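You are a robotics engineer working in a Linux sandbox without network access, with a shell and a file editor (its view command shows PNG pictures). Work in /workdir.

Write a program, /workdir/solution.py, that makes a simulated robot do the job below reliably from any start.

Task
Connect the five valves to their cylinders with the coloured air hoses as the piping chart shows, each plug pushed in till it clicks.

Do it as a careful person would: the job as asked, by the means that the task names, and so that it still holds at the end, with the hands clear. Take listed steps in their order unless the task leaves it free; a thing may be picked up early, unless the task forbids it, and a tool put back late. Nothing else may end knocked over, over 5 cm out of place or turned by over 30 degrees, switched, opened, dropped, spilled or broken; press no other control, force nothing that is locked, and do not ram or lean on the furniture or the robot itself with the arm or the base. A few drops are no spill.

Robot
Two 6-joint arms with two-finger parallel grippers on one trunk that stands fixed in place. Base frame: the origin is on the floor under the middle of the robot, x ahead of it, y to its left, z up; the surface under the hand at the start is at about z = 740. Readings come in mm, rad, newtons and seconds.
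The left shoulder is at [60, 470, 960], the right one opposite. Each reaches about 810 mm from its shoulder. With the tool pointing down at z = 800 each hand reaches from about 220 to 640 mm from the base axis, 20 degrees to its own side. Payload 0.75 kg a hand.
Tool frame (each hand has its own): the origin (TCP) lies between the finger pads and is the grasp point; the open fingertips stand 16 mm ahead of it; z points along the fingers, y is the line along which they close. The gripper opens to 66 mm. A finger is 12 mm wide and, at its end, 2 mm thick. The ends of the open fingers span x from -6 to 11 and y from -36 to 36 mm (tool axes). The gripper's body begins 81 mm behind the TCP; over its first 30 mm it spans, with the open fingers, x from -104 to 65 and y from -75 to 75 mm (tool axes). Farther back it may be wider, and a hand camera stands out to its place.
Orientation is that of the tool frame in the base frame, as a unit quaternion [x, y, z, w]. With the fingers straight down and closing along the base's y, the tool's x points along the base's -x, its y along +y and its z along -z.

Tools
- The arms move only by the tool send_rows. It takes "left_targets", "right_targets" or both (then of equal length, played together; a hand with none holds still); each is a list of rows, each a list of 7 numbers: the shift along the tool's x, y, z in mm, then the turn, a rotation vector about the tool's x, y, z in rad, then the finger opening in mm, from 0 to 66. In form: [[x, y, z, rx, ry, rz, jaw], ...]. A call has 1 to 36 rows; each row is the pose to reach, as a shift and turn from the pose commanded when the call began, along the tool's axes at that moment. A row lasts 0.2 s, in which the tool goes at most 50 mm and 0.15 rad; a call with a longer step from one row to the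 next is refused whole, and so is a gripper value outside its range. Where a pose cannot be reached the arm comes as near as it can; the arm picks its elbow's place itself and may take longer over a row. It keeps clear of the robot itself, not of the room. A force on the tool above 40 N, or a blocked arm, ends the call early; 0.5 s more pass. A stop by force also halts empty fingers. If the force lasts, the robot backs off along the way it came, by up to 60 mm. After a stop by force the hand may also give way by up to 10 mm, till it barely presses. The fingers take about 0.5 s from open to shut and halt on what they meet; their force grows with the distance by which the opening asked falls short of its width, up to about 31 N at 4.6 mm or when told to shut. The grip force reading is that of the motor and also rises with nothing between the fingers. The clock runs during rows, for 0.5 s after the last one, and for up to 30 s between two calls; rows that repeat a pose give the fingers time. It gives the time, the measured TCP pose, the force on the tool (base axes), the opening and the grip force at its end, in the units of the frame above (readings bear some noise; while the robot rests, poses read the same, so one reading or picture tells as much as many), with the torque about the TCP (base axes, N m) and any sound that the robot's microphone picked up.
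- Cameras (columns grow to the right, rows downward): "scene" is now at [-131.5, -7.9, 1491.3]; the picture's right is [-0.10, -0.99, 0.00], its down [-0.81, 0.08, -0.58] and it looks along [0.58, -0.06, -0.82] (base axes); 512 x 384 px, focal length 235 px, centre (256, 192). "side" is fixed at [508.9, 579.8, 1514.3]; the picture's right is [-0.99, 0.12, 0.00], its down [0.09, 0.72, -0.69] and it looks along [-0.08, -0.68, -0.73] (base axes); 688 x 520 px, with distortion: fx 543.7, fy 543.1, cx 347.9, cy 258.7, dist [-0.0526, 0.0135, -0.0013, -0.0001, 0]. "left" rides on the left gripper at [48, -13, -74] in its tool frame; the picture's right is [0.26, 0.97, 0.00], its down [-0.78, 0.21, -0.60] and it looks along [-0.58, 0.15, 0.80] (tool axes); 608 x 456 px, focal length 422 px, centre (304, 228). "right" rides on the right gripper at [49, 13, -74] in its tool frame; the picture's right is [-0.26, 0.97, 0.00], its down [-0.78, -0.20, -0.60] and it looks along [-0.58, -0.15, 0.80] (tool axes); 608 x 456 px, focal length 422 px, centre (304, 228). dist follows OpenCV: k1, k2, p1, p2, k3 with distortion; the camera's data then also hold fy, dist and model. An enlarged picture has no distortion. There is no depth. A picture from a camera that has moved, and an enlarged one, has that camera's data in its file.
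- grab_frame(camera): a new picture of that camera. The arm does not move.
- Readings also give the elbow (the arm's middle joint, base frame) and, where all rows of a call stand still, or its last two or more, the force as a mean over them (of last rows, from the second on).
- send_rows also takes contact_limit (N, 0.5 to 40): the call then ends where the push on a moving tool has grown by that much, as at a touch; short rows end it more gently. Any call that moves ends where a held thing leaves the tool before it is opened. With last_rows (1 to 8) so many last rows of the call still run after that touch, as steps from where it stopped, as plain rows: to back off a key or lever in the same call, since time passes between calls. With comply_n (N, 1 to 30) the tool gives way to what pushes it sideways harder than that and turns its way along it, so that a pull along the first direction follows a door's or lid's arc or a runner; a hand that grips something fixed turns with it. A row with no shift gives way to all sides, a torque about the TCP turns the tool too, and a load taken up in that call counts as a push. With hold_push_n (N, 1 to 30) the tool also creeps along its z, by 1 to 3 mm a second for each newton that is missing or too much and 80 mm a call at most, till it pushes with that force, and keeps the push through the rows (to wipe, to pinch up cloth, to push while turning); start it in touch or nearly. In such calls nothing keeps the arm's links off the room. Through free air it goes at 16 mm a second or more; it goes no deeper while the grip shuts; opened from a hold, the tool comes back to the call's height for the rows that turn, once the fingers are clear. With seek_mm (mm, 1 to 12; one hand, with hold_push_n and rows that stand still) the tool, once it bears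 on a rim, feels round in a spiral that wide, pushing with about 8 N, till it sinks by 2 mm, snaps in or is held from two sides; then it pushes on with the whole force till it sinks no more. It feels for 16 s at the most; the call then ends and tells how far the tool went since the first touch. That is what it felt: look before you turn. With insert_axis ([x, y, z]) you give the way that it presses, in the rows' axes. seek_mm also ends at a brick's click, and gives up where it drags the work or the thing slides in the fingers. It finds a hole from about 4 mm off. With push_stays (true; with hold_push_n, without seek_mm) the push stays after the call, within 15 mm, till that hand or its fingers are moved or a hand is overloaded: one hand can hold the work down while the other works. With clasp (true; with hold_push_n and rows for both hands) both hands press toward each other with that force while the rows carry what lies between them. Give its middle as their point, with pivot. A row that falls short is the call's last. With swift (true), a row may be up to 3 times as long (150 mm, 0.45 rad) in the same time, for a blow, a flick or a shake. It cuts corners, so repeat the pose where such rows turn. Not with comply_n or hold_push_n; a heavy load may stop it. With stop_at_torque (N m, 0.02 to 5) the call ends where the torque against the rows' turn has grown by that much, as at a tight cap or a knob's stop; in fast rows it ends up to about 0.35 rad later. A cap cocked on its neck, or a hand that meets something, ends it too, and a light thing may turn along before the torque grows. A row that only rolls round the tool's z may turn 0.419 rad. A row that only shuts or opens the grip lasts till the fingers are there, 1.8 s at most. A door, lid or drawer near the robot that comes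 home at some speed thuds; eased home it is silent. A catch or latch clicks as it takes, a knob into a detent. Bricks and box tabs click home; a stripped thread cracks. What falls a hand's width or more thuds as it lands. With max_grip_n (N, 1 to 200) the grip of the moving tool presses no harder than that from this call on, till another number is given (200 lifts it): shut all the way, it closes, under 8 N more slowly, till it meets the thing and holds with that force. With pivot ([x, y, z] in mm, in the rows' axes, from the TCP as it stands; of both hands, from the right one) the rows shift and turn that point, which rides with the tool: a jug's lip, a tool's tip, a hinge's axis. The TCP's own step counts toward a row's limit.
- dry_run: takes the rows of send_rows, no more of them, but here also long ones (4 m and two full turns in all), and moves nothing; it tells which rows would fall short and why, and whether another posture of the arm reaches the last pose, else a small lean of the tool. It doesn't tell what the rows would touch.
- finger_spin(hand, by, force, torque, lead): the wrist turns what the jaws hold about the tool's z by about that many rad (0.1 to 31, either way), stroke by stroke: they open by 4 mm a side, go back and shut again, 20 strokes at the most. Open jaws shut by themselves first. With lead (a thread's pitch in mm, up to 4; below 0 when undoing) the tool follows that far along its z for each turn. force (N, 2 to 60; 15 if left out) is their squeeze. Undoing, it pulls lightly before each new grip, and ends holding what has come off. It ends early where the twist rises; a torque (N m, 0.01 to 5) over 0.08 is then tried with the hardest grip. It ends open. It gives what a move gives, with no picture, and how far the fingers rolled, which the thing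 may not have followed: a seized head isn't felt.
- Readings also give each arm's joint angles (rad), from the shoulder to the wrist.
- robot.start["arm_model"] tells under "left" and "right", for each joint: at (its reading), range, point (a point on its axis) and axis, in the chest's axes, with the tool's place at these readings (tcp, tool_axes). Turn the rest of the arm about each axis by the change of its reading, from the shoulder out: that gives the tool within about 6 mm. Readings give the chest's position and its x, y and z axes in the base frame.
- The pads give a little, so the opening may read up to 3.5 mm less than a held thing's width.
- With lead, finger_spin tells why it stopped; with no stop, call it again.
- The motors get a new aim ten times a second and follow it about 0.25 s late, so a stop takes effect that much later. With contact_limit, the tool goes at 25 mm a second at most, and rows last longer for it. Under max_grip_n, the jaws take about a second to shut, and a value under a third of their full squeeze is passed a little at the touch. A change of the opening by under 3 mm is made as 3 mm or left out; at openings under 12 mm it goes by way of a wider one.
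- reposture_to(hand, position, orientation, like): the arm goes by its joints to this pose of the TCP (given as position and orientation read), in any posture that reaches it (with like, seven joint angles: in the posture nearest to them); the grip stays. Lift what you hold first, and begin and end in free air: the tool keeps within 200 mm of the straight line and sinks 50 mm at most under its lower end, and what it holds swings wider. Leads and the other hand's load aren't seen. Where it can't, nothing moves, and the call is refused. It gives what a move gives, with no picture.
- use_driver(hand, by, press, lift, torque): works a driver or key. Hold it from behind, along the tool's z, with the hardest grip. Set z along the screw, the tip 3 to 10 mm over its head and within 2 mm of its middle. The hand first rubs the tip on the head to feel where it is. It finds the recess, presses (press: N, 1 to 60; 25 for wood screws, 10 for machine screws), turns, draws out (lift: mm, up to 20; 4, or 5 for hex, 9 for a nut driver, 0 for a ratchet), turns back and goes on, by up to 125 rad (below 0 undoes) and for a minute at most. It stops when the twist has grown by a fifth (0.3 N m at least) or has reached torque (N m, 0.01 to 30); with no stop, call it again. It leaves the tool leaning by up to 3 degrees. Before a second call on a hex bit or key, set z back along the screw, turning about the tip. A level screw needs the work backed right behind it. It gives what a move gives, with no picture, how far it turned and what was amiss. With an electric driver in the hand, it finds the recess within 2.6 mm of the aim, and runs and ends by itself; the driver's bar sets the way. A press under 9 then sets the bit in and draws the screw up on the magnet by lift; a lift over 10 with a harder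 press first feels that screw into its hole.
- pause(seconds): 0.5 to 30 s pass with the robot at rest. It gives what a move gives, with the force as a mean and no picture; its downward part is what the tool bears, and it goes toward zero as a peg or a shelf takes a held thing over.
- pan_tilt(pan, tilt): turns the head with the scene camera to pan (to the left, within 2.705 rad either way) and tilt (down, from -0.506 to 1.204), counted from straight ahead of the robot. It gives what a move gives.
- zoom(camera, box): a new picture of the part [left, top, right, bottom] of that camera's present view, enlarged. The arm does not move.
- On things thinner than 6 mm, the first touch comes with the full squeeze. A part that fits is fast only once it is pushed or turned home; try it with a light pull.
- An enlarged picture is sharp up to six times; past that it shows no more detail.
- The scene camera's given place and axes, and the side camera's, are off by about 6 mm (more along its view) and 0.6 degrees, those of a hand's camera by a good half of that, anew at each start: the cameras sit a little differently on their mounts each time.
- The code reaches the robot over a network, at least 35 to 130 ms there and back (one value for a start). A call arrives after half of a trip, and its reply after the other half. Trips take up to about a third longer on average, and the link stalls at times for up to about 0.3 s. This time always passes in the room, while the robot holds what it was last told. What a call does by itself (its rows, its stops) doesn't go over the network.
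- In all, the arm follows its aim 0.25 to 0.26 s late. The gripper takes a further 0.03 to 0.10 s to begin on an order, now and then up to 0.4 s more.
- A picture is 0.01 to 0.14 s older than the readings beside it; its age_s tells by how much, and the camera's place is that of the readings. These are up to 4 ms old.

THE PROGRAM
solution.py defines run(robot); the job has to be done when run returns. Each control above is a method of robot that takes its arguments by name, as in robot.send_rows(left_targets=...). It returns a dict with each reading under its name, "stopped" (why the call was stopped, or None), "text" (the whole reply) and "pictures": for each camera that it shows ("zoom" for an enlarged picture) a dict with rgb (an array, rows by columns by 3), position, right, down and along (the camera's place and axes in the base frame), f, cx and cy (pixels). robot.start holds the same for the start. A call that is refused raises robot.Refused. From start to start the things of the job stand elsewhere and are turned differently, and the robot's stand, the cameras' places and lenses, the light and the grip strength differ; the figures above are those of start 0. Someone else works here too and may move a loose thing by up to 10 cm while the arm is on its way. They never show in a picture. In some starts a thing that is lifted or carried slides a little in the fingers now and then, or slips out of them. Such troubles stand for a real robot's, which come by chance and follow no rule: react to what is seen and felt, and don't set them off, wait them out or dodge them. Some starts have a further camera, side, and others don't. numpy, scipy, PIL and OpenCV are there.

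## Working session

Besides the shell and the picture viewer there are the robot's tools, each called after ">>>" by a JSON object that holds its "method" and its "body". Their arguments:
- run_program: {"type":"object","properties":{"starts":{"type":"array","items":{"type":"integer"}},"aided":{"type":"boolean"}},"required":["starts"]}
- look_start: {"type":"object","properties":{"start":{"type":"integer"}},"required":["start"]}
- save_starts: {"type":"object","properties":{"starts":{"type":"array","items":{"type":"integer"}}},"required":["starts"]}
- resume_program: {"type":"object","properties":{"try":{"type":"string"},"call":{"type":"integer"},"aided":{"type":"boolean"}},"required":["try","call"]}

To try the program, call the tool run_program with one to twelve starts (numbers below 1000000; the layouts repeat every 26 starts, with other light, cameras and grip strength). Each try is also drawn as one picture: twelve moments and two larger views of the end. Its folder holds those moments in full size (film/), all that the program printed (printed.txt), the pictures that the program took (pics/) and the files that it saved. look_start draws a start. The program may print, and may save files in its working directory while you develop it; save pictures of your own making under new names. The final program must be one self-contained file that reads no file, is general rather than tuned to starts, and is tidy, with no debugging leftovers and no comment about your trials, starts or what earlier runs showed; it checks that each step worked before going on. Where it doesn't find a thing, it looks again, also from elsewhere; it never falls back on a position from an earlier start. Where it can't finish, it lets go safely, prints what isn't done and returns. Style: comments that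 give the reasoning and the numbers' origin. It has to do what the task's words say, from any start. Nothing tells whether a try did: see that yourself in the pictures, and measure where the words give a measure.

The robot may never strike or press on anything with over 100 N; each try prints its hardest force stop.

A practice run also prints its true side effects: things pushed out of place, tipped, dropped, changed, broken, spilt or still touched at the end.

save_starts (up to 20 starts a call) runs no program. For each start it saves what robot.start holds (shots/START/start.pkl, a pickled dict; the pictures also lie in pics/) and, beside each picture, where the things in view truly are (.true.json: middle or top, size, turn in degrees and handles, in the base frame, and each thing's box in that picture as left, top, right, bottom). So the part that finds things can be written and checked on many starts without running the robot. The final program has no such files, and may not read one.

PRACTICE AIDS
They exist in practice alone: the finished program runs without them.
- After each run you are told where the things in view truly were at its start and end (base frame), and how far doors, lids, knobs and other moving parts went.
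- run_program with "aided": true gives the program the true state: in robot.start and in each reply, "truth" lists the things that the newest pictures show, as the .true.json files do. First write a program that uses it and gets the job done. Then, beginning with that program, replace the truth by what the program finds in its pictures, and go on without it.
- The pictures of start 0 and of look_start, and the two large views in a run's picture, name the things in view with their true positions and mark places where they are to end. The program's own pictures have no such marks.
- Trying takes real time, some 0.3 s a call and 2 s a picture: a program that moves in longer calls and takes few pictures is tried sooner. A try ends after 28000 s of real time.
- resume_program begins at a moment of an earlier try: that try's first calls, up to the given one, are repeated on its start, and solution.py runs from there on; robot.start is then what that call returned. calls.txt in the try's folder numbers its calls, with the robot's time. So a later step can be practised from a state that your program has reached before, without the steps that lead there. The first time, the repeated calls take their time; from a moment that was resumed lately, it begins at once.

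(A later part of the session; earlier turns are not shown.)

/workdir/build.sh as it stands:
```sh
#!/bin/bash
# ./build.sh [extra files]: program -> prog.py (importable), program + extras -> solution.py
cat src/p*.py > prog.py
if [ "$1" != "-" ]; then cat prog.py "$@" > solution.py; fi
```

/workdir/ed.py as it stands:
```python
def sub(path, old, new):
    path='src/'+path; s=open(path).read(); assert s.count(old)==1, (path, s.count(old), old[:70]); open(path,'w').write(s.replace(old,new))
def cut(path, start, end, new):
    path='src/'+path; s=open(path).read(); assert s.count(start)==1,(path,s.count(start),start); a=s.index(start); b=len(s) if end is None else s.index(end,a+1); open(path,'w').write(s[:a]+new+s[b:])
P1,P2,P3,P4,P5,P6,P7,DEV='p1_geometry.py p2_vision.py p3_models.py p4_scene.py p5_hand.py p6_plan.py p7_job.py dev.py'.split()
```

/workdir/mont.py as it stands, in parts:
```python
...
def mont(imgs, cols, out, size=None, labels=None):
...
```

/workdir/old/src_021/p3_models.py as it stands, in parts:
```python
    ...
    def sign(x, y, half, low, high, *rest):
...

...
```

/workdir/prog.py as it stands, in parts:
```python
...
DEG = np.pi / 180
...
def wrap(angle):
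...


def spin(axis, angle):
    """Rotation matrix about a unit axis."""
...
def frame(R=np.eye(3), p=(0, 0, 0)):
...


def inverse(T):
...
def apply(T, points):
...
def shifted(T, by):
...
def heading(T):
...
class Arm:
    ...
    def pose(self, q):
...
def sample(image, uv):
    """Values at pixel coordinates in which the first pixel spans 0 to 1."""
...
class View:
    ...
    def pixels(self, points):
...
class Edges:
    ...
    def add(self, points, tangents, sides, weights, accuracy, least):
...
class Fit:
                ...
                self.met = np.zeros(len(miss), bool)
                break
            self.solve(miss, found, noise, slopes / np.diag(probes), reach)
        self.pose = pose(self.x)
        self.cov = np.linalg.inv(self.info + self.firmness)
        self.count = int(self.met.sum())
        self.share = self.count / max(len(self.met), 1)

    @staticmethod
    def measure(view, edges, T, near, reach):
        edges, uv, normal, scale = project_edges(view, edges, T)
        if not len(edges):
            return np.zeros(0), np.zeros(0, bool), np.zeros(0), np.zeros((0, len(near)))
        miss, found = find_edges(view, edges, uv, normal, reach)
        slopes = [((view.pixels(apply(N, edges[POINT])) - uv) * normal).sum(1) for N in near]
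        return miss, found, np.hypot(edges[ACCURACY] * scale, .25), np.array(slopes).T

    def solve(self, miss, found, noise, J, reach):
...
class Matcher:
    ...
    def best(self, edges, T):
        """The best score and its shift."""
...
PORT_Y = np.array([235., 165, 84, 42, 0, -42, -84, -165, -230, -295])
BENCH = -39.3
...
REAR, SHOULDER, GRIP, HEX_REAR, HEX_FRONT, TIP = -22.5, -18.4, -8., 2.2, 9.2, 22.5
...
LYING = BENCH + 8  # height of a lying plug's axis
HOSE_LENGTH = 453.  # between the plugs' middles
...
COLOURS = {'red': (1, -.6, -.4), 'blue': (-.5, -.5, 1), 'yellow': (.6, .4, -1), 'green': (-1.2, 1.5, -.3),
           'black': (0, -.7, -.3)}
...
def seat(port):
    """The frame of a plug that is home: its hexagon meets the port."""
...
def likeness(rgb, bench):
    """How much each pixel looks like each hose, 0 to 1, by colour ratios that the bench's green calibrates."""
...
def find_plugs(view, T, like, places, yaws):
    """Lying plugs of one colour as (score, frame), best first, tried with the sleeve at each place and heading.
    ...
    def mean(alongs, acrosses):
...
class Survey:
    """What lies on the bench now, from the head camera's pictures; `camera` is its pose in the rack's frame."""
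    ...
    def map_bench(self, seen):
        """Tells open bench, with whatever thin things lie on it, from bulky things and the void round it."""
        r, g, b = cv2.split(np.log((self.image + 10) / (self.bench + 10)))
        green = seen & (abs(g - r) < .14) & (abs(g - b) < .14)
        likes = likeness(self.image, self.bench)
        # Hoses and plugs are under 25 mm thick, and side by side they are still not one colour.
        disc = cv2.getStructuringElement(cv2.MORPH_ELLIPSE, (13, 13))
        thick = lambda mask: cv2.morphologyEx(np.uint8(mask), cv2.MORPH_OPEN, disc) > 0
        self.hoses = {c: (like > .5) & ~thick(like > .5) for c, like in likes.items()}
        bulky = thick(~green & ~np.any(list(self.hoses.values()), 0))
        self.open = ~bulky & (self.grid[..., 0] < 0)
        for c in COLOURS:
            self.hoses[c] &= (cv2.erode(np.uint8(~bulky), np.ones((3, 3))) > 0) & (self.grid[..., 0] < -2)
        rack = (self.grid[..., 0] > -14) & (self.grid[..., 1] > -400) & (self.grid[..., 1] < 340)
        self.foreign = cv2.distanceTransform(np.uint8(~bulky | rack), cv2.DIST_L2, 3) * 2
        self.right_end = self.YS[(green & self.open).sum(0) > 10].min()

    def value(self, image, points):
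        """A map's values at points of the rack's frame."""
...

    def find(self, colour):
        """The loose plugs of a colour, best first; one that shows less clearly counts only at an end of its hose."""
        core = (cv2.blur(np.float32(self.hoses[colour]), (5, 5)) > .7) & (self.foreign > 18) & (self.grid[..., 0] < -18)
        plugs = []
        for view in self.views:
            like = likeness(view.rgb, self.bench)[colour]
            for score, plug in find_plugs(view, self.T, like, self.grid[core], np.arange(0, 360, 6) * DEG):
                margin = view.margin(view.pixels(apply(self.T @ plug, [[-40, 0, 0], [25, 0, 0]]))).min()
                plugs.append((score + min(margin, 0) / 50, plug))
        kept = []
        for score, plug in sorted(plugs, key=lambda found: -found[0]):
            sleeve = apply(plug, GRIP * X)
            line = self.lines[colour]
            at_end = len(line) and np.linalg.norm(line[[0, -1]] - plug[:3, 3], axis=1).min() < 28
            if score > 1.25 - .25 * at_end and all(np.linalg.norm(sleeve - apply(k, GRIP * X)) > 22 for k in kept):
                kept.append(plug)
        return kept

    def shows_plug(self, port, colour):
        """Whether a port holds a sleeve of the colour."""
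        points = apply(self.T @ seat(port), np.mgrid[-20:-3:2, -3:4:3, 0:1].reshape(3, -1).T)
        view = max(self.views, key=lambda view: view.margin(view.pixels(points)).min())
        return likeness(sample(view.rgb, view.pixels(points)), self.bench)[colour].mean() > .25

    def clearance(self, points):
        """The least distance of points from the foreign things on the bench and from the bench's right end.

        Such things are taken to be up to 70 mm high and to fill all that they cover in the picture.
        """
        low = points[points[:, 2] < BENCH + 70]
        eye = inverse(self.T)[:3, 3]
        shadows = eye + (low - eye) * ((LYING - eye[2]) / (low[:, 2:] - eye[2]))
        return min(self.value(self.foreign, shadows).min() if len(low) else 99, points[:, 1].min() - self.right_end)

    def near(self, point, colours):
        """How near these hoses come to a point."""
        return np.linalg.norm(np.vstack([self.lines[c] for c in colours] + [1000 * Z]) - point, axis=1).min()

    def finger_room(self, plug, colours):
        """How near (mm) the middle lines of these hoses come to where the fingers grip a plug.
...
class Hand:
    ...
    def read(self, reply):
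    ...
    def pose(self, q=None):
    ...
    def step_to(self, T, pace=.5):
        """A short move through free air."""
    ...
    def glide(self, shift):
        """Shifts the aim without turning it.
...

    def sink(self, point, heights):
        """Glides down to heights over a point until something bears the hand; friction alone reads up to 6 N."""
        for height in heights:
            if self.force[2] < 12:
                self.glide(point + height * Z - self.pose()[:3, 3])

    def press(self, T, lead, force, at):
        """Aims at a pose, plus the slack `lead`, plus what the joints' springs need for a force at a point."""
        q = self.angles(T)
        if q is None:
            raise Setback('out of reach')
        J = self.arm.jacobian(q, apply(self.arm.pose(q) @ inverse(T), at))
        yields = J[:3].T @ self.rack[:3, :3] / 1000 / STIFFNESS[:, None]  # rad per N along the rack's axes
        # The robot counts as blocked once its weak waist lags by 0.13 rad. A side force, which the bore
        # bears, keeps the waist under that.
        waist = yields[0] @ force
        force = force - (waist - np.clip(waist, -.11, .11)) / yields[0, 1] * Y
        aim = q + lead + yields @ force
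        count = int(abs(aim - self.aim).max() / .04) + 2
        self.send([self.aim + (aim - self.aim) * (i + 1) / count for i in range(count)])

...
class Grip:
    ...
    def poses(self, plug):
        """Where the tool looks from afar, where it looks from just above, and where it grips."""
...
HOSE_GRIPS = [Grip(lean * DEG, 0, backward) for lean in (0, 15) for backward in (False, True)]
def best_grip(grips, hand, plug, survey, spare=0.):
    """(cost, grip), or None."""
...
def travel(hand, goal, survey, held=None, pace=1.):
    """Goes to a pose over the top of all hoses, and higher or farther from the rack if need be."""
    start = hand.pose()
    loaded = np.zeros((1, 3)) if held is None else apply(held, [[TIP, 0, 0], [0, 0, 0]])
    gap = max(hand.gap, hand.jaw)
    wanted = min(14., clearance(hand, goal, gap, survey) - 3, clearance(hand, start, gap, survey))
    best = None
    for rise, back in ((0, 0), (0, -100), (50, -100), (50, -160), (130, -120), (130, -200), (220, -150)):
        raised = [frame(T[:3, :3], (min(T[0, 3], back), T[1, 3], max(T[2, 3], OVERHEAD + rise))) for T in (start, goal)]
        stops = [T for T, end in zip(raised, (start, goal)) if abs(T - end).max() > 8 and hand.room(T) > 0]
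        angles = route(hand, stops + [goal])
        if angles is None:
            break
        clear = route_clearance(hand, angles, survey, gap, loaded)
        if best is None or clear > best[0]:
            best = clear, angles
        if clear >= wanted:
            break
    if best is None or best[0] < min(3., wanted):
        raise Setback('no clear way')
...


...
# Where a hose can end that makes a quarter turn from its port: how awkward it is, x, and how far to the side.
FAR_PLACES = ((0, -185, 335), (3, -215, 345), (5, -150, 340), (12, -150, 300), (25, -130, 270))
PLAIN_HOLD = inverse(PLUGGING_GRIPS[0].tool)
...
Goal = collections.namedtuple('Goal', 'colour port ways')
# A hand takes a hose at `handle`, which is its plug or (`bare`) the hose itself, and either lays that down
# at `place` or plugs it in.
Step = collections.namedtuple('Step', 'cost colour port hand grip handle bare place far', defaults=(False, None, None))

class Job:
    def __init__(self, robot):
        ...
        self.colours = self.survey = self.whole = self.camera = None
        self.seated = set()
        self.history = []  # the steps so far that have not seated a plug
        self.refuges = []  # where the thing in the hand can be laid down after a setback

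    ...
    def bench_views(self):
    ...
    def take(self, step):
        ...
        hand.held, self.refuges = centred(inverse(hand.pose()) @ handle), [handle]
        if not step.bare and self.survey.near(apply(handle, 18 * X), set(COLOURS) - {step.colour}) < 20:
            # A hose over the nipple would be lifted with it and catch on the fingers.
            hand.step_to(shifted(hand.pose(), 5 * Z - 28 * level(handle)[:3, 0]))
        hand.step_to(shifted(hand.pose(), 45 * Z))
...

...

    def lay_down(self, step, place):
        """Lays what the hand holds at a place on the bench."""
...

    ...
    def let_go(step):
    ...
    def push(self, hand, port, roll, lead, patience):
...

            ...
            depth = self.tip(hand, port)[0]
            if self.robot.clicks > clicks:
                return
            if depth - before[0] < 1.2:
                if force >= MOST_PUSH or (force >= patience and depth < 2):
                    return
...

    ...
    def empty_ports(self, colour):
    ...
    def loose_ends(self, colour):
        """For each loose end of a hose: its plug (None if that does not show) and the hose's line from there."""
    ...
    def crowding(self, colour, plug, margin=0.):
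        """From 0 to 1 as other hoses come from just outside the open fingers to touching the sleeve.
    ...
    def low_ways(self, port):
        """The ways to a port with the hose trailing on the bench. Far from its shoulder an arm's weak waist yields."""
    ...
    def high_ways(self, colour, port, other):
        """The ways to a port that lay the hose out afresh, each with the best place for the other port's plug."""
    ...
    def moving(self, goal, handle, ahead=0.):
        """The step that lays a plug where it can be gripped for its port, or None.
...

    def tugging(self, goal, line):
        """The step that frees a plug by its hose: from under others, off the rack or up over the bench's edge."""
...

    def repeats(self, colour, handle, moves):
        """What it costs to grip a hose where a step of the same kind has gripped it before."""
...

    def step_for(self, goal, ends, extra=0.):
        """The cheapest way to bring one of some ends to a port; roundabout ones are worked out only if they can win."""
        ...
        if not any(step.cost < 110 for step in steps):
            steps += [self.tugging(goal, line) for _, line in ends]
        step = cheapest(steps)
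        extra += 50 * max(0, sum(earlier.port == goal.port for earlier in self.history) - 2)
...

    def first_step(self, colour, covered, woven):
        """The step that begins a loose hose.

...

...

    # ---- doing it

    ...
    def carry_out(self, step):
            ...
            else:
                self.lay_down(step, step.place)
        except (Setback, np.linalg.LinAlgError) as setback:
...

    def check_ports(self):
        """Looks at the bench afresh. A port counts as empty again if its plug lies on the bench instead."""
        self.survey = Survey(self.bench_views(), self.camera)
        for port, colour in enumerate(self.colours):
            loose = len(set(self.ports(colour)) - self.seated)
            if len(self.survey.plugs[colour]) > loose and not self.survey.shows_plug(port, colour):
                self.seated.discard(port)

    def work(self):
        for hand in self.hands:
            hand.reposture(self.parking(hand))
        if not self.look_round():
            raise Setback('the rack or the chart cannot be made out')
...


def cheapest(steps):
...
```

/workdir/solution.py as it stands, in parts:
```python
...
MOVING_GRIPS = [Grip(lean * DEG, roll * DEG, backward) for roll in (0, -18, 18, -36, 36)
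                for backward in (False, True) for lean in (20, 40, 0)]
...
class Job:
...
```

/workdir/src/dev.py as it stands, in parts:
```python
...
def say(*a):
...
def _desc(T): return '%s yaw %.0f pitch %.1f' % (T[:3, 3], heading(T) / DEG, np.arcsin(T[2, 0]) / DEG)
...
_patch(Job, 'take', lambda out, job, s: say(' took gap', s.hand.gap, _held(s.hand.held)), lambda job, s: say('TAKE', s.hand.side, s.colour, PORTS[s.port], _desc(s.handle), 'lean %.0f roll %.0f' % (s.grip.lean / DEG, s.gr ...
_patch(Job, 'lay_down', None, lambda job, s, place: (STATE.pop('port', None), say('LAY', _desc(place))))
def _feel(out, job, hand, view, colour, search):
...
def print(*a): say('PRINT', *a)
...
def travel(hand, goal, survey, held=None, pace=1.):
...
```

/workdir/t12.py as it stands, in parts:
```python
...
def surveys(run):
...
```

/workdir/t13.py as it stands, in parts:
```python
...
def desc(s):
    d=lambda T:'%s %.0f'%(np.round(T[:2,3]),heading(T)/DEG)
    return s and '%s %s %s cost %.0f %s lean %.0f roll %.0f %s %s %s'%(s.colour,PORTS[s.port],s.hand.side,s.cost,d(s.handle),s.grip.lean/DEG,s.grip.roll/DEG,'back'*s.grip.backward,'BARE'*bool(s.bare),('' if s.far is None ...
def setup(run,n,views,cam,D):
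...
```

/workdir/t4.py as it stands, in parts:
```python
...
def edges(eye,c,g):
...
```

View /workdir/v/a.png

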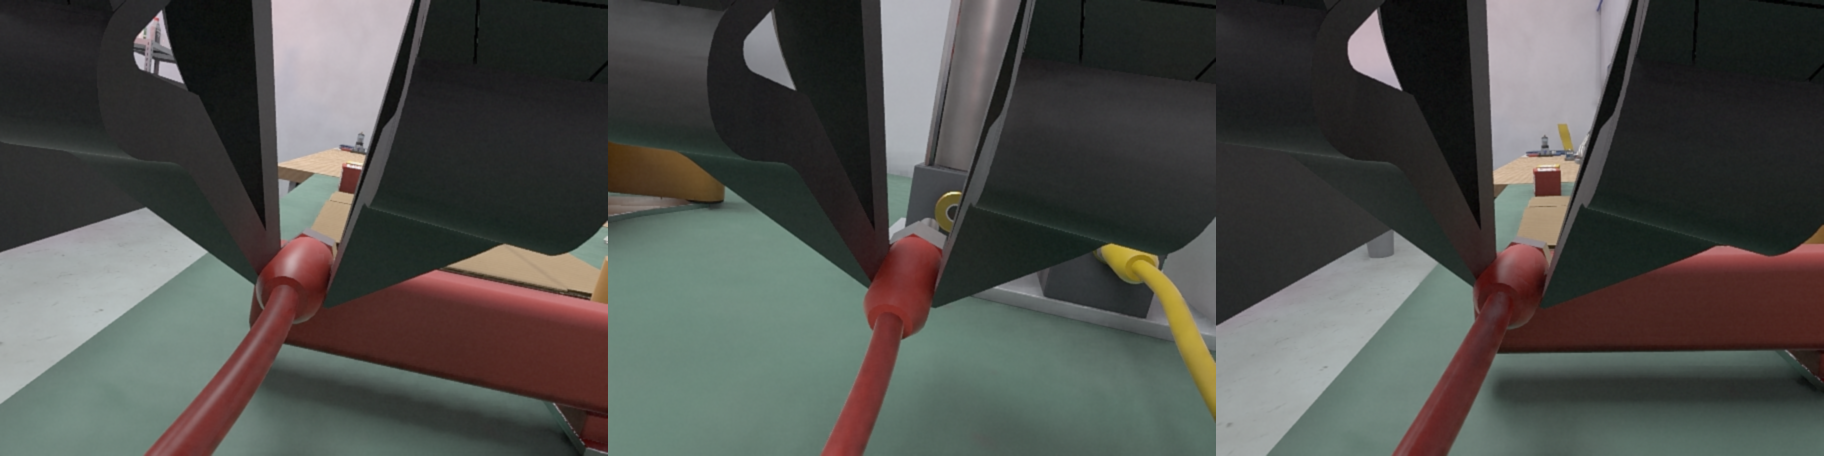

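```bash
cd /workdir && cat > e_b.py <<'E'
from ed import *
# ---- perception
sub(P4,"""        self.foreign = cv2.distanceTransform(np.uint8(~bulky | rack), cv2.DIST_L2, 3) * 2
""","""        void = np.minimum.accumulate(bulky)  # all that is before the bench's front edge
        # Each place's distance from things that stand on the bench, and from these or the bench's edges.
        self.things, self.foreign = (cv2.distanceTransform(np.uint8(~bulky | rack | spared), cv2.DIST_L2, 3) * 2
                                     for spared in (void, False))
""")
cut(P4,"    def find(self, colour):","    def near(self, point",'''    def find(self, colour):
        """The loose plugs of a colour, best first; one that shows less clearly counts only at an end of its hose."""
        core = (cv2.blur(np.float32(self.hoses[colour]), (5, 5)) > .7) & (self.things > 12) & (self.grid[..., 0] < -18)
        plugs = []
        for view in self.views:
            like = likeness(view.rgb, self.bench)[colour]
            for score, plug in find_plugs(view, self.T, like, self.grid[core], np.arange(0, 360, 6) * DEG):
                margin = view.margin(view.pixels(apply(self.T @ plug, [[-40, 0, 0], [25, 0, 0]]))).min()
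                plugs.append((score + min(margin, 0) / 50, plug))
        kept, line = [], self.lines[colour]
        for score, plug in sorted(plugs, key=lambda found: -found[0]):
            sleeve = apply(plug, GRIP * X)
            ends = [end for end in (line, line[::-1]) if len(line) > 12 and np.linalg.norm(end[0] - sleeve) < 28]
            if ends and (ends[0][0] - ends[0][10]) @ plug[:3, 0] < 0:  # a plug points away from its hose
                plug = plug @ frame(spin(Z, np.pi), 2 * GRIP * X)
            if score > (1 if ends else 1.25) and all(np.linalg.norm(sleeve - apply(k, GRIP * X)) > 22 for k in kept):
                kept.append(plug)
        return kept

    def shows_plug(self, port, colour):
        """Whether a port holds a sleeve of the colour. Black is told by the brass that it hides under the bore."""
        alongs, height = ((HEX_FRONT,), -6.5) if colour == 'black' else (range(-20, -3, 2), 0)
        points = apply(self.T @ seat(port), list(itertools.product(alongs, (-3, 0, 3), (height,))))
        view = max(self.views, key=lambda view: view.margin(view.pixels(points)).min())
        rgb = sample(view.rgb, view.pixels(points))
        r, g, b = np.log(rgb.mean(0) + 10)
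        return min(r, g) - b < .1 if colour == 'black' else likeness(rgb, self.bench)[colour].mean() > .25

    def clearance(self, points):
        """The least distance of points from the foreign things on the bench and from the bench's right end.

        Such things are taken to be up to 70 mm high and to fill all that they cover in the picture.
        """
        low = points[points[:, 2] < BENCH + 70]
        eye = inverse(self.T)[:3, 3]
        shadows = eye + (low - eye) * ((LYING - eye[2]) / (low[:, 2:] - eye[2]))
        return min(self.value(self.things, shadows).min() if len(low) else 99, points[:, 1].min() - self.right_end)

''')
# ---- hand
cut(P5,"    def sink(self","    def press(",'''    def sink(self, point, heights):
        """Glides down to heights over a point; what it meets on the way, it bears on with 13 N at most.

        Friction alone reads up to 6 N, and in touch the arm gives a millimetre for every 3 N.
        """
        for height in heights:
            shift, load = point + height * Z - self.pose()[:3, 3], self.force[2]
            if load > 6.5:
                shift = np.r_[shift[:2] * (load < 12), max(shift[2], (load - 13) / 3)]
            self.glide(shift)

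''')
# ---- travel
sub(P6,"""    for rise, back in ((0, 0), (0, -100), (50, -100), (50, -160), (130, -120), (130, -200), (220, -150)):
""","""    detours = ((0, 0), (0, -100), (50, -100), (50, -160), (130, -120), (130, -200), (220, -150))
    for rise, back in detours if held is None else detours[:4]:  # the higher ones would tear a plug from the fingers
""")
sub(P6,"        if best is None or clear > best[0]:\n            best = clear, angles","        if best is None or clear > best[0] + 1:\n            best = clear, angles")
sub(P6,"FAR_PLACES = ((0, -185, 335), (3, -215, 345), (5, -150, 340), (12, -150, 300), (25, -130, 270))",
 "FAR_PLACES = ((0, -150, 340), (8, -185, 335), (8, -125, 345), (12, -150, 300), (25, -130, 270))")
s=open('src/'+P6).read()
s+='''

def quarter_turn(handle, port, side, along):
    """Places through which a hand swings a hose from its port round to one side, holding it `along` mm out.

    It first draws the hose in and up, which brings an end that hangs over the bench's edge above the bench.
    """
    radius = min(125, (along - 50) / (np.pi / 2))
    last = np.array([-50 - radius, side * (along - 50 - radius * (np.pi / 2 - 1)), 0])
    mouth = np.array([0, PORT_Y[port], LYING])
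    turn = wrap(side * 80 * DEG - heading(handle))
    place = lambda point, share: frame(spin(Z, heading(handle) + share * turn), mouth + point)
    first, up = handle[:3, 3] - mouth, .65 * along * Z
    return [place(.65 * first + up, 0), place(.33 * (first + last) + up, .6), place(.7 * last + up, 1),
            place(.9 * last + .4 * up, 1), place(last, 1)]
'''
open('src/'+P6,'w').write(s)
# ---- job
sub(P7,"""# at `place` or plugs it in.
Step = collections.namedtuple('Step', 'cost colour port hand grip handle bare place far', defaults=(False, None, None))""",
"""# at `place`, perhaps by way of the places `via`, or plugs it in.
Step = collections.namedtuple('Step', 'cost colour port hand grip handle bare place via far',
                              defaults=(False, None, (), None))""")
sub(P7,"        self.seated = set()\n","        self.clicked, self.seated = set(), set()  # ports whose plug has clicked, and those where it still sits\n")
sub(P7,"""        if not step.bare and self.survey.near(apply(handle, 18 * X), set(COLOURS) - {step.colour}) < 20:
            # A hose over the nipple would be lifted with it and catch on the fingers.
""","""        nipple, survey = apply(handle, 18 * X), self.survey
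        if not step.bare and min(survey.near(nipple, set(COLOURS) - {step.colour}),
                                 survey.value(survey.things, nipple[None])[0] - 10) < 20:
            # Whatever lies over the nipple would be lifted with it and catch on the fingers.
""")
cut(P7,"    def lay_down(self","    @staticmethod\n    def let_go",'''    def lay_down(self, step, place, via=()):
        """Lays what the hand holds at a place on the bench."""
        hand, T = step.hand, step.grip.poses(place)[2]
        for stop in via:
            hand.step_to(step.grip.poses(stop)[2], .4)
        if not via:
            travel(hand, shifted(T, 30 * Z), self.survey, hand.held, .6)
        hand.step_to(shifted(T, 12 * Z))
        hand.sink(T[:3, 3], (6, 2.5))
        self.let_go(step)

''')
sub(P7,"""            if self.robot.clicks > clicks:
                self.seated.add(port)
""","""            if self.robot.clicks > clicks:
                self.clicked.add(port)
                self.seated.add(port)
""")
sub(P7,"                self.lay_down(step, step.place)","                self.lay_down(step, step.place, step.via)")
cut(P7,"    def tugging(self","    def repeats(",'''    def bare_handles(self, colour, line, indices):
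        """Places at which a hand can grip a hose itself, as (cost, index in its line, handle)."""
        for i in indices:
            way = line[i - 3] - line[i + 3]
            handle = frame(spin(Z, np.arctan2(way[1], way[0])), line[i]) @ frame(p=-GRIP * X)
            if any(best_grip(HOSE_GRIPS, hand, handle, self.survey) for hand in self.hands):
                # Near the rack a hose may hang in the air, where the head camera misplaces it.
                yield (150 * self.crowding(colour, handle, 5) + max(0, line[i, 0] + 60)
                       + self.repeats(colour, handle, True)), i, handle

    def tugging(self, goal, line):
        """The step that frees a plug by its hose: from under others, off the rack or up over the bench's edge."""
        hidden = np.clip(HOSE_LENGTH - 5 * len(line), 0, 180)
        handles = self.bare_handles(goal.colour, line, range(10, min(len(line) - 25, 50), 3))
        for cost, i, handle in sorted(handles, key=lambda h: h[0] + h[1])[:4]:
            step = self.moving(goal, handle, 5 * i + hidden)
            if step:
                return step._replace(cost=step.cost + cost + i + 40)
        return None

    def swinging(self, goal, line):
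        """The step that lays a half connected hose out toward its empty port, wherever its plug is now."""
        steps = []
        for anchor in self.seated.intersection(self.ports(goal.colour)):
            indices = range(max(4, len(line) - 66), len(line) - 36, 2)  # 180 to 330 mm from the port
            for cost, i, handle in self.bare_handles(goal.colour, line, indices):
                along = 5 * (len(line) - 1 - i) + np.linalg.norm(line[-1, :2] - (0, PORT_Y[anchor]))
                *via, place = quarter_turn(handle, anchor, np.sign(anchor - goal.port), along)
                cost += 170 + abs(along - 270) / 2 + 3 * max(0, 20 - self.survey.value(self.survey.foreign, line[[i]])[0])
                for hand, grip in itertools.product(self.hands, HOSE_GRIPS):
                    costs = [grip.cost(hand, stop, self.survey) for stop in (handle, via[0], via[2], place)]
                    if None not in costs:
                        steps.append(Step(cost + max(costs), *goal[:2], hand, grip, handle, True, place, via))
        return cheapest(steps)

''')
sub(P7,"""            steps += [self.tugging(goal, line) for _, line in ends]
""","""            steps += [way(goal, line) for _, line in ends for way in (self.tugging, self.swinging)]
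""")
cut(P7,"    def first_step(self","    # ---- doing it",'''    def first_step(self, colour):
        """The step that begins a loose hose.

        If no hand can lift it, it is drawn along the bench: each end to the port on its own side, or it would kink.
        """
        ports, ends = self.empty_ports(colour), self.loose_ends(colour)
        steps = [self.step_for(Goal(colour, port, self.high_ways(colour, port, other)), ends)
                 for port, other in (ports, ports[::-1])]
        if len(ends) == 2 and not any(step and step.cost < 220 for step in steps):
            ends.sort(key=lambda end: -end[1][0, 1])
            for port, end, side in zip(ports, ends, (1, -1)):
                # A hose whose other end lies straight before the port springs out over the bench's edge.
                risk = max(0, 300 - side * (PORT_Y[port] - end[1][-1, 1]))
                steps.append(self.step_for(Goal(colour, port, self.low_ways(port)), [end], 220 + risk))
        return cheapest(steps)

    def next_step(self):
        """The next step: a hose that is begun is finished, or else the easiest one is begun.

        The one nearest the rack comes first, since the others' loops would cover it, and close to the rack
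        their plugs would shut it in for good. A hose waits for a loose one on top of it, which it would take along.
        """
        loose, steps = {colour for colour in COLOURS if len(self.empty_ports(colour)) == 2}, []
        for colour in filter(self.empty_ports, COLOURS):
            if colour not in loose:
                port, = self.empty_ports(colour)
                steps.append(self.step_for(Goal(colour, port, self.low_ways(port)), self.loose_ends(colour), -200))
            elif step := self.first_step(colour):
                depth = -self.survey.lines[colour][:, 0].mean()
                covered = step.place is None and bool(self.survey.over[colour] & loose)
                begun = any(earlier.colour == colour for earlier in self.history[-1:])
                steps.append(step._replace(cost=step.cost + depth - 5 * max(0, 80 - depth) + 200 * covered - 120 * begun))
        return cheapest(steps)

''')
cut(P7,"    def check_ports(self","    def work(",'''    def check_ports(self):
        """Looks at the bench afresh. A port counts as empty again if it looks so and its hose bears that out."""
        survey = self.survey = Survey(self.bench_views(), self.camera)
        self.seated = set(self.clicked)
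        for port in self.clicked:
            colour = self.colours[port]
            astray = (len(survey.plugs[colour]) > len(set(self.ports(colour)) - self.clicked)
                      or survey.near(np.array([-10, PORT_Y[port], LYING]), [colour]) > 30)
            if astray and not survey.shows_plug(port, colour):
                self.seated.remove(port)

''')
sub(DEV,"lambda job, s, place: (STATE.pop('port', None), say('LAY', _desc(place))))","lambda job, s, place, via=(): (STATE.pop('port', None), say('LAY', _desc(place), 'SWING' * bool(via))))")
E
python3 e_b.py && ./build.sh src/dev.py && sed -i "s/'-> '+d(s.place))/'-> '+d(s.place)+' SWING'*bool(s.via))/" t13.py && python3 t13.py runs/026_start3 82 100 363 519; python3 t13.py runs/026_start12 509 571;  python3 t13.py runs/026_start9 31; python3 t13.py runs/026_start5 142 298 316
```

```text
      red LANE 1 [(0, 'l')] | red LANE 1 left cost -166 [-176.  407.] 60 lean 40 roll 24   
      blue VALVE B [(4, 'r')] | blue VALVE B right cost 4 [-199. -352.] -85 lean 40 roll 0   far [-185. -293.]
      blue LANE 3 [] | None
      yellow LANE 2 [(128, 'r')] | yellow LANE 2 right cost 165 [ -59. -141.] -93 lean 40 roll 24   far [-150. -175.]
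      yellow VALVE C [(126, 'l')] | yellow VALVE C left cost 182 [-34. 308.] 84 lean 20 roll 0 back  -> [-115.  308.] 84
      green VALVE E [(4, 'r')] | green VALVE E right cost 4 [-142. -295.] -102 lean 40 roll 0   far [-150. -424.]
      green LANE 4 [] | None
      black VALVE D [(10, 'r')] | black VALVE D right cost 10 [ -91. -267.] -77 lean 40 roll 0   far [-125. -387.]
      black LIFT [] | None
82 red LANE 1 left cost -166 [-176.  407.] 60 lean 40 roll 24    4.0s
      red LANE 1 [(0, 'l')] | red LANE 1 left cost -24 [-276.   57.] -173 lean 15 roll 0 back BARE -> [-175.  235.] 80 SWING
      blue VALVE B [(4, 'r')] | blue VALVE B right cost 4 [-199. -347.] -84 lean 40 roll 0   far [-185. -293.]
      blue LANE 3 [] | None
      yellow LANE 2 [(128, 'r')] | yellow LANE 2 right cost 165 [ -59. -141.] -93 lean 40 roll 24   far [-150. -175.]
      yellow VALVE C [(118, 'l')] | yellow VALVE C left cost 191 [-35. 308.] 84 lean 20 roll 0 back  -> [-115.  308.] 84
      green VALVE E [(4, 'r')] | green VALVE E right cost 4 [-142. -295.] -102 lean 40 roll 0   far [-150. -424.]
      green LANE 4 [] | None
      black VALVE D [(10, 'r')] | black VALVE D right cost 10 [ -91. -267.] -77 lean 40 roll 0   far [-125. -387.]
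      black LIFT [] | None
100 red LANE 1 left cost -24 [-276.   57.] -173 lean 15 roll 0 back BARE -> [-175.  235.] 80 SWING 2.8s
      red LANE 1 [(0, 'l')] | red LANE 1 left cost -7 [-238.   61.] -168 lean 15 roll 0 back BARE -> [-167.  201.] 80 SWING
      blue LANE 3 [(0, 'r')] | blue LANE 3 right cost -12 [-241.   35.] 174 lean 0 roll 0  BARE -> [-167.  -75.] -80 SWING
      yellow LANE 2 [(146, 'r')] | yellow LANE 2 right cost 225 [-159. -249.] -106 lean 40 roll 0   far [-150. -175.]
      yellow VALVE C [(118, 'l')] | yellow VALVE C left cost 212 [-48. 191.] 79 lean 20 roll -18   -> [-115.  231.] 79
363 blue LANE 3 right cost -12 [-241.   35.] 174 lean 0 roll 0  BARE -> [-167.  -75.] -80 SWING 4.5s
      red LANE 1 [(0, 'l')] | red LANE 1 left cost -7 [-238.   62.] -167 lean 15 roll 0 back BARE -> [-167.  201.] 80 SWING
      blue LANE 3 [(0, 'r')] | blue LANE 3 right cost -12 [-240.   37.] 176 lean 0 roll 0  BARE -> [-167.  -75.] -80 SWING
519 blue LANE 3 right cost -12 [-240.   37.] 176 lean 0 roll 0  BARE -> [-167.  -75.] -80 SWING 0.9s
      red LANE 1 [(0, 'l')] | red LANE 1 left cost -186 [-203.  406.] 84 lean 40 roll 12   
      blue VALVE B [(0, 'r')] | blue VALVE B right cost 14 [-240. -188.] -87 lean 40 roll -12   far [-150. -298.]
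      blue LANE 3 [] | None
509 red LANE 1 left cost -186 [-203.  406.] 84 lean 40 roll 12    0.2s
      red LANE 1 [(0, 'l')] | red LANE 1 left cost -23 [-216.  246.] 116 lean 0 roll 0 back BARE -> [-175.  237.] 80 SWING
      blue VALVE B [(0, 'r')] | blue VALVE B right cost 14 [-240. -188.] -87 lean 40 roll -12   far [-150. -298.]
      blue LANE 3 [] | None
571 red LANE 1 left cost -23 [-216.  246.] 116 lean 0 roll 0 back BARE -> [-175.  237.] 80 SWING 0.9s
      red LANE 1 [] | None
      red VALVE A [(28, 'l')] | red VALVE A left cost 28 [-191.  244.] 93 lean 40 roll 0   far [-150.  384.]
      blue VALVE B [(33, 'r')] | blue VALVE B right cost 33 [-249. -288.] -88 lean 40 roll 0   far [-185. -293.]
      blue LANE 3 [] | None
      yellow LANE 2 [] | None
      yellow VALVE C [(55, 'l')] | yellow VALVE C left cost 159 [-31. 201.] 91 lean 0 roll 36 back  -> [-167.  321.] 91
      green VALVE E [(0, 'r')] | green VALVE E right cost 0 [-141. -258.] -100 lean 40 roll 0   far [-150. -424.]
      green LANE 4 [] | None
      black VALVE D [(4, 'r')] | black VALVE D right cost 132 [-200.  -74.] -109 lean 0 roll 0  BARE -> [-219. -114.] -109
      black LIFT [] | None
31 yellow VALVE C left cost -31 [-31. 201.] 91 lean 0 roll 36 back  -> [-167.  321.] 91 3.9s
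      red LANE 1 [] | None
      red VALVE A [(32, 'l')] | red VALVE A left cost 44 [-166.  243.] 93 lean 40 roll -12   far [-130.  354.]
      blue VALVE B [(8, 'r')] | blue VALVE B right cost 125 [-153.  -98.] 84 lean 20 roll 0   -> [-193.  -98.] 84
      blue LANE 3 [] | None
      yellow LANE 2 [(126, 'r')] | yellow LANE 2 right cost 240 [ -89. -181.] -97 lean 0 roll 0  BARE -> [-115. -221.] -97
      yellow VALVE C [(105, 'l')] | yellow VALVE C left cost 183 [-80. 157.] 89 lean 0 roll 0   -> [-115.  277.] 89
      green VALVE E [(19, 'r')] | green VALVE E right cost 25 [-147. -263.] -94 lean 40 roll 0   far [-125. -429.]
      green LANE 4 [] | None
142 yellow VALVE C left cost 272 [-80. 157.] 89 lean 0 roll 0   -> [-115.  277.] 89 4.7s
      blue VALVE B [(2, 'r')] | blue VALVE B right cost 119 [-136. -118.] 89 lean 20 roll 0   -> [-193. -118.] 89
      blue LANE 3 [] | None
      yellow LANE 2 [(124, 'r')] | yellow LANE 2 right cost 238 [ -86. -167.] -91 lean 0 roll 0  BARE -> [-115. -207.] -91
      yellow VALVE C [(105, 'l')] | yellow VALVE C left cost 176 [-80. 157.] 87 lean 0 roll 0   -> [-115.  277.] 87
      green VALVE E [(19, 'r')] | green VALVE E right cost 139 [-116. -249.] -96 lean 20 roll 0   -> [-193. -249.] -96
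      green LANE 4 [] | None
298 green VALVE E right cost 259 [-116. -249.] -96 lean 20 roll 0   -> [-193. -249.] -96 7.3s
      blue VALVE B [(6, 'r')] | blue VALVE B right cost 6 [-134. -118.] 83 lean 40 roll 0   far [-150. -298.]
      blue LANE 3 [] | None
      yellow LANE 2 [(131, 'r')] | yellow LANE 2 right cost 131 [-118. -292.] -97 lean 40 roll 0   far [-150. -175.]
      yellow VALVE C [(105, 'l')] | yellow VALVE C left cost 178 [-80. 157.] 88 lean 0 roll 0   -> [-115.  277.] 88
      green VALVE E [(19, 'r')] | green VALVE E right cost 19 [-215. -240.] -100 lean 40 roll 0   far [-125. -429.]
      green LANE 4 [] | None
      black LIFT [(15, 'r')] | black LIFT right cost -185 [-259. -317.] -84 lean 40 roll 0   
316 black LIFT right cost -185 [-259. -317.] -84 lean 40 roll 0    3.9s
```

```bash
cd /workdir && cat > t29.py <<'E'
from t13 import *
run=sys.argv[1];want=int(sys.argv[2]);colour=sys.argv[3]
for n,views,cam,D in surveys(run):
    if n!=want: continue
    S=Survey(views,cam)
    core=(cv2.blur(np.float32(S.hoses[colour]),(5,5))>.7)&(S.things>12)&(S.grid[...,0]<-18)
    print(core.sum(),S.lines[colour][[0,-1]])
    for v in views:
        for score,plug in find_plugs(v,S.T,likeness(v.rgb,S.bench)[colour],S.grid[core],np.arange(0,360,6)*DEG):
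            print('%.2f'%score,plug[:2,3],round(heading(plug)/DEG),v.margin(v.pixels(apply(S.T@plug,[[-40,0,0],[25,0,0]]))).min())
    mont([(255*(v.rgb[...,::-1]/255)**.7).astype('uint8') for v in views],3,'v/a.png')
E
python3 t29.py runs/026_start12 571 red
```

```text
228 [[-257.11  416.56  -31.3 ]
 [  -9.05   84.7   -31.3 ]]
0.83 [-146.61  149.85] 151 131.06632643921102
0.68 [-191.47  201.18] 142 78.263970745683
0.67 [-195.83  204.81] -64 55.10811564270895
0.65 [-207.13  225.53] -69 33.24627118307916
1.40 [-260.65  415.66] 102 42.34208234783296
0.85 [-146.93  150.  ] 150 109.96482773929165
0.67 [-191.17  200.64] 143 101.69900524563263
0.66 [-207.66  222.16] 135 88.31950788304732
```

View /workdir/v/a.png

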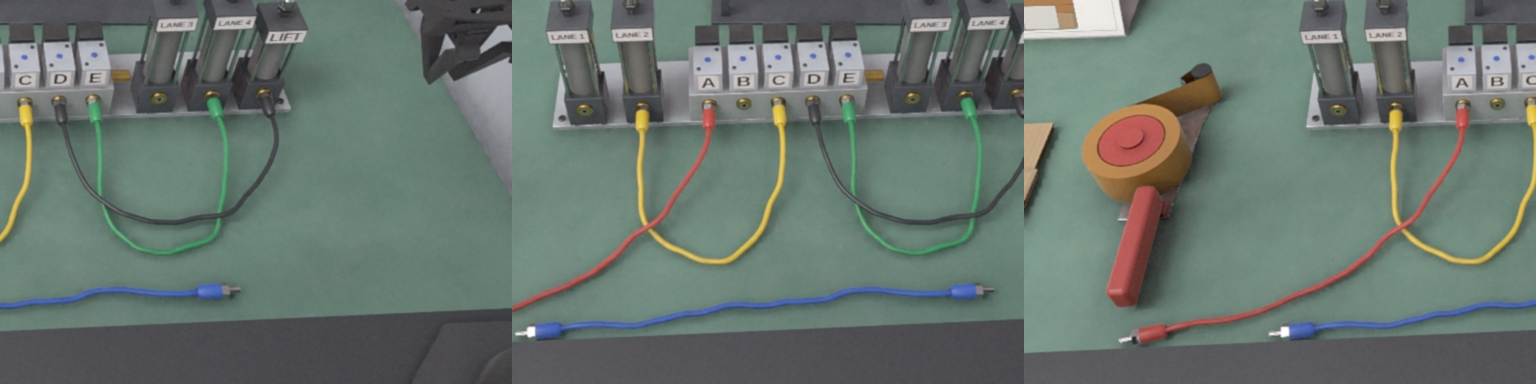

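```bash
cd /workdir && cat > src/x2.py <<'E'

# practice only: push each tail over the front edge once, to try the recovery
_next = Job.next_step; _done = set()
def _sabotage(job):
    for colour in COLOURS:
        empty = job.empty_ports(colour)
        if len(empty) == 1 and colour not in _done and job.survey.plugs[colour]:
            _done.add(colour); anchor, = set(job.ports(colour)) - set(empty); side = np.sign(anchor - empty[0])
            plug = job.survey.plugs[colour][0]
            place = frame(spin(Z, side * 125 * DEG), (-272, PORT_Y[anchor] + side * (130 + 25 * len(_done)), LYING))
            for hand in job.hands:
                for grip in MOVING_GRIPS:
                    if grip.cost(hand, plug, job.survey) is not None and grip.cost(hand, place, job.survey) is not None:
                        say('SABOTAGE'); return Step(0, colour, anchor, hand, grip, plug, False, place)
    return _next(job)
Job.next_step = _sabotage
MOST_STEPS = 14
E
cat build.sh; ./build.sh src/dev.py && cat src/x2.py >> solution.py
```

```text
#!/bin/bash
# ./build.sh [extra files]: program -> prog.py (importable), program + extras -> solution.py
cat src/p*.py > prog.py
if [ "$1" != "-" ]; then cat prog.py "$@" > solution.py; fi
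```

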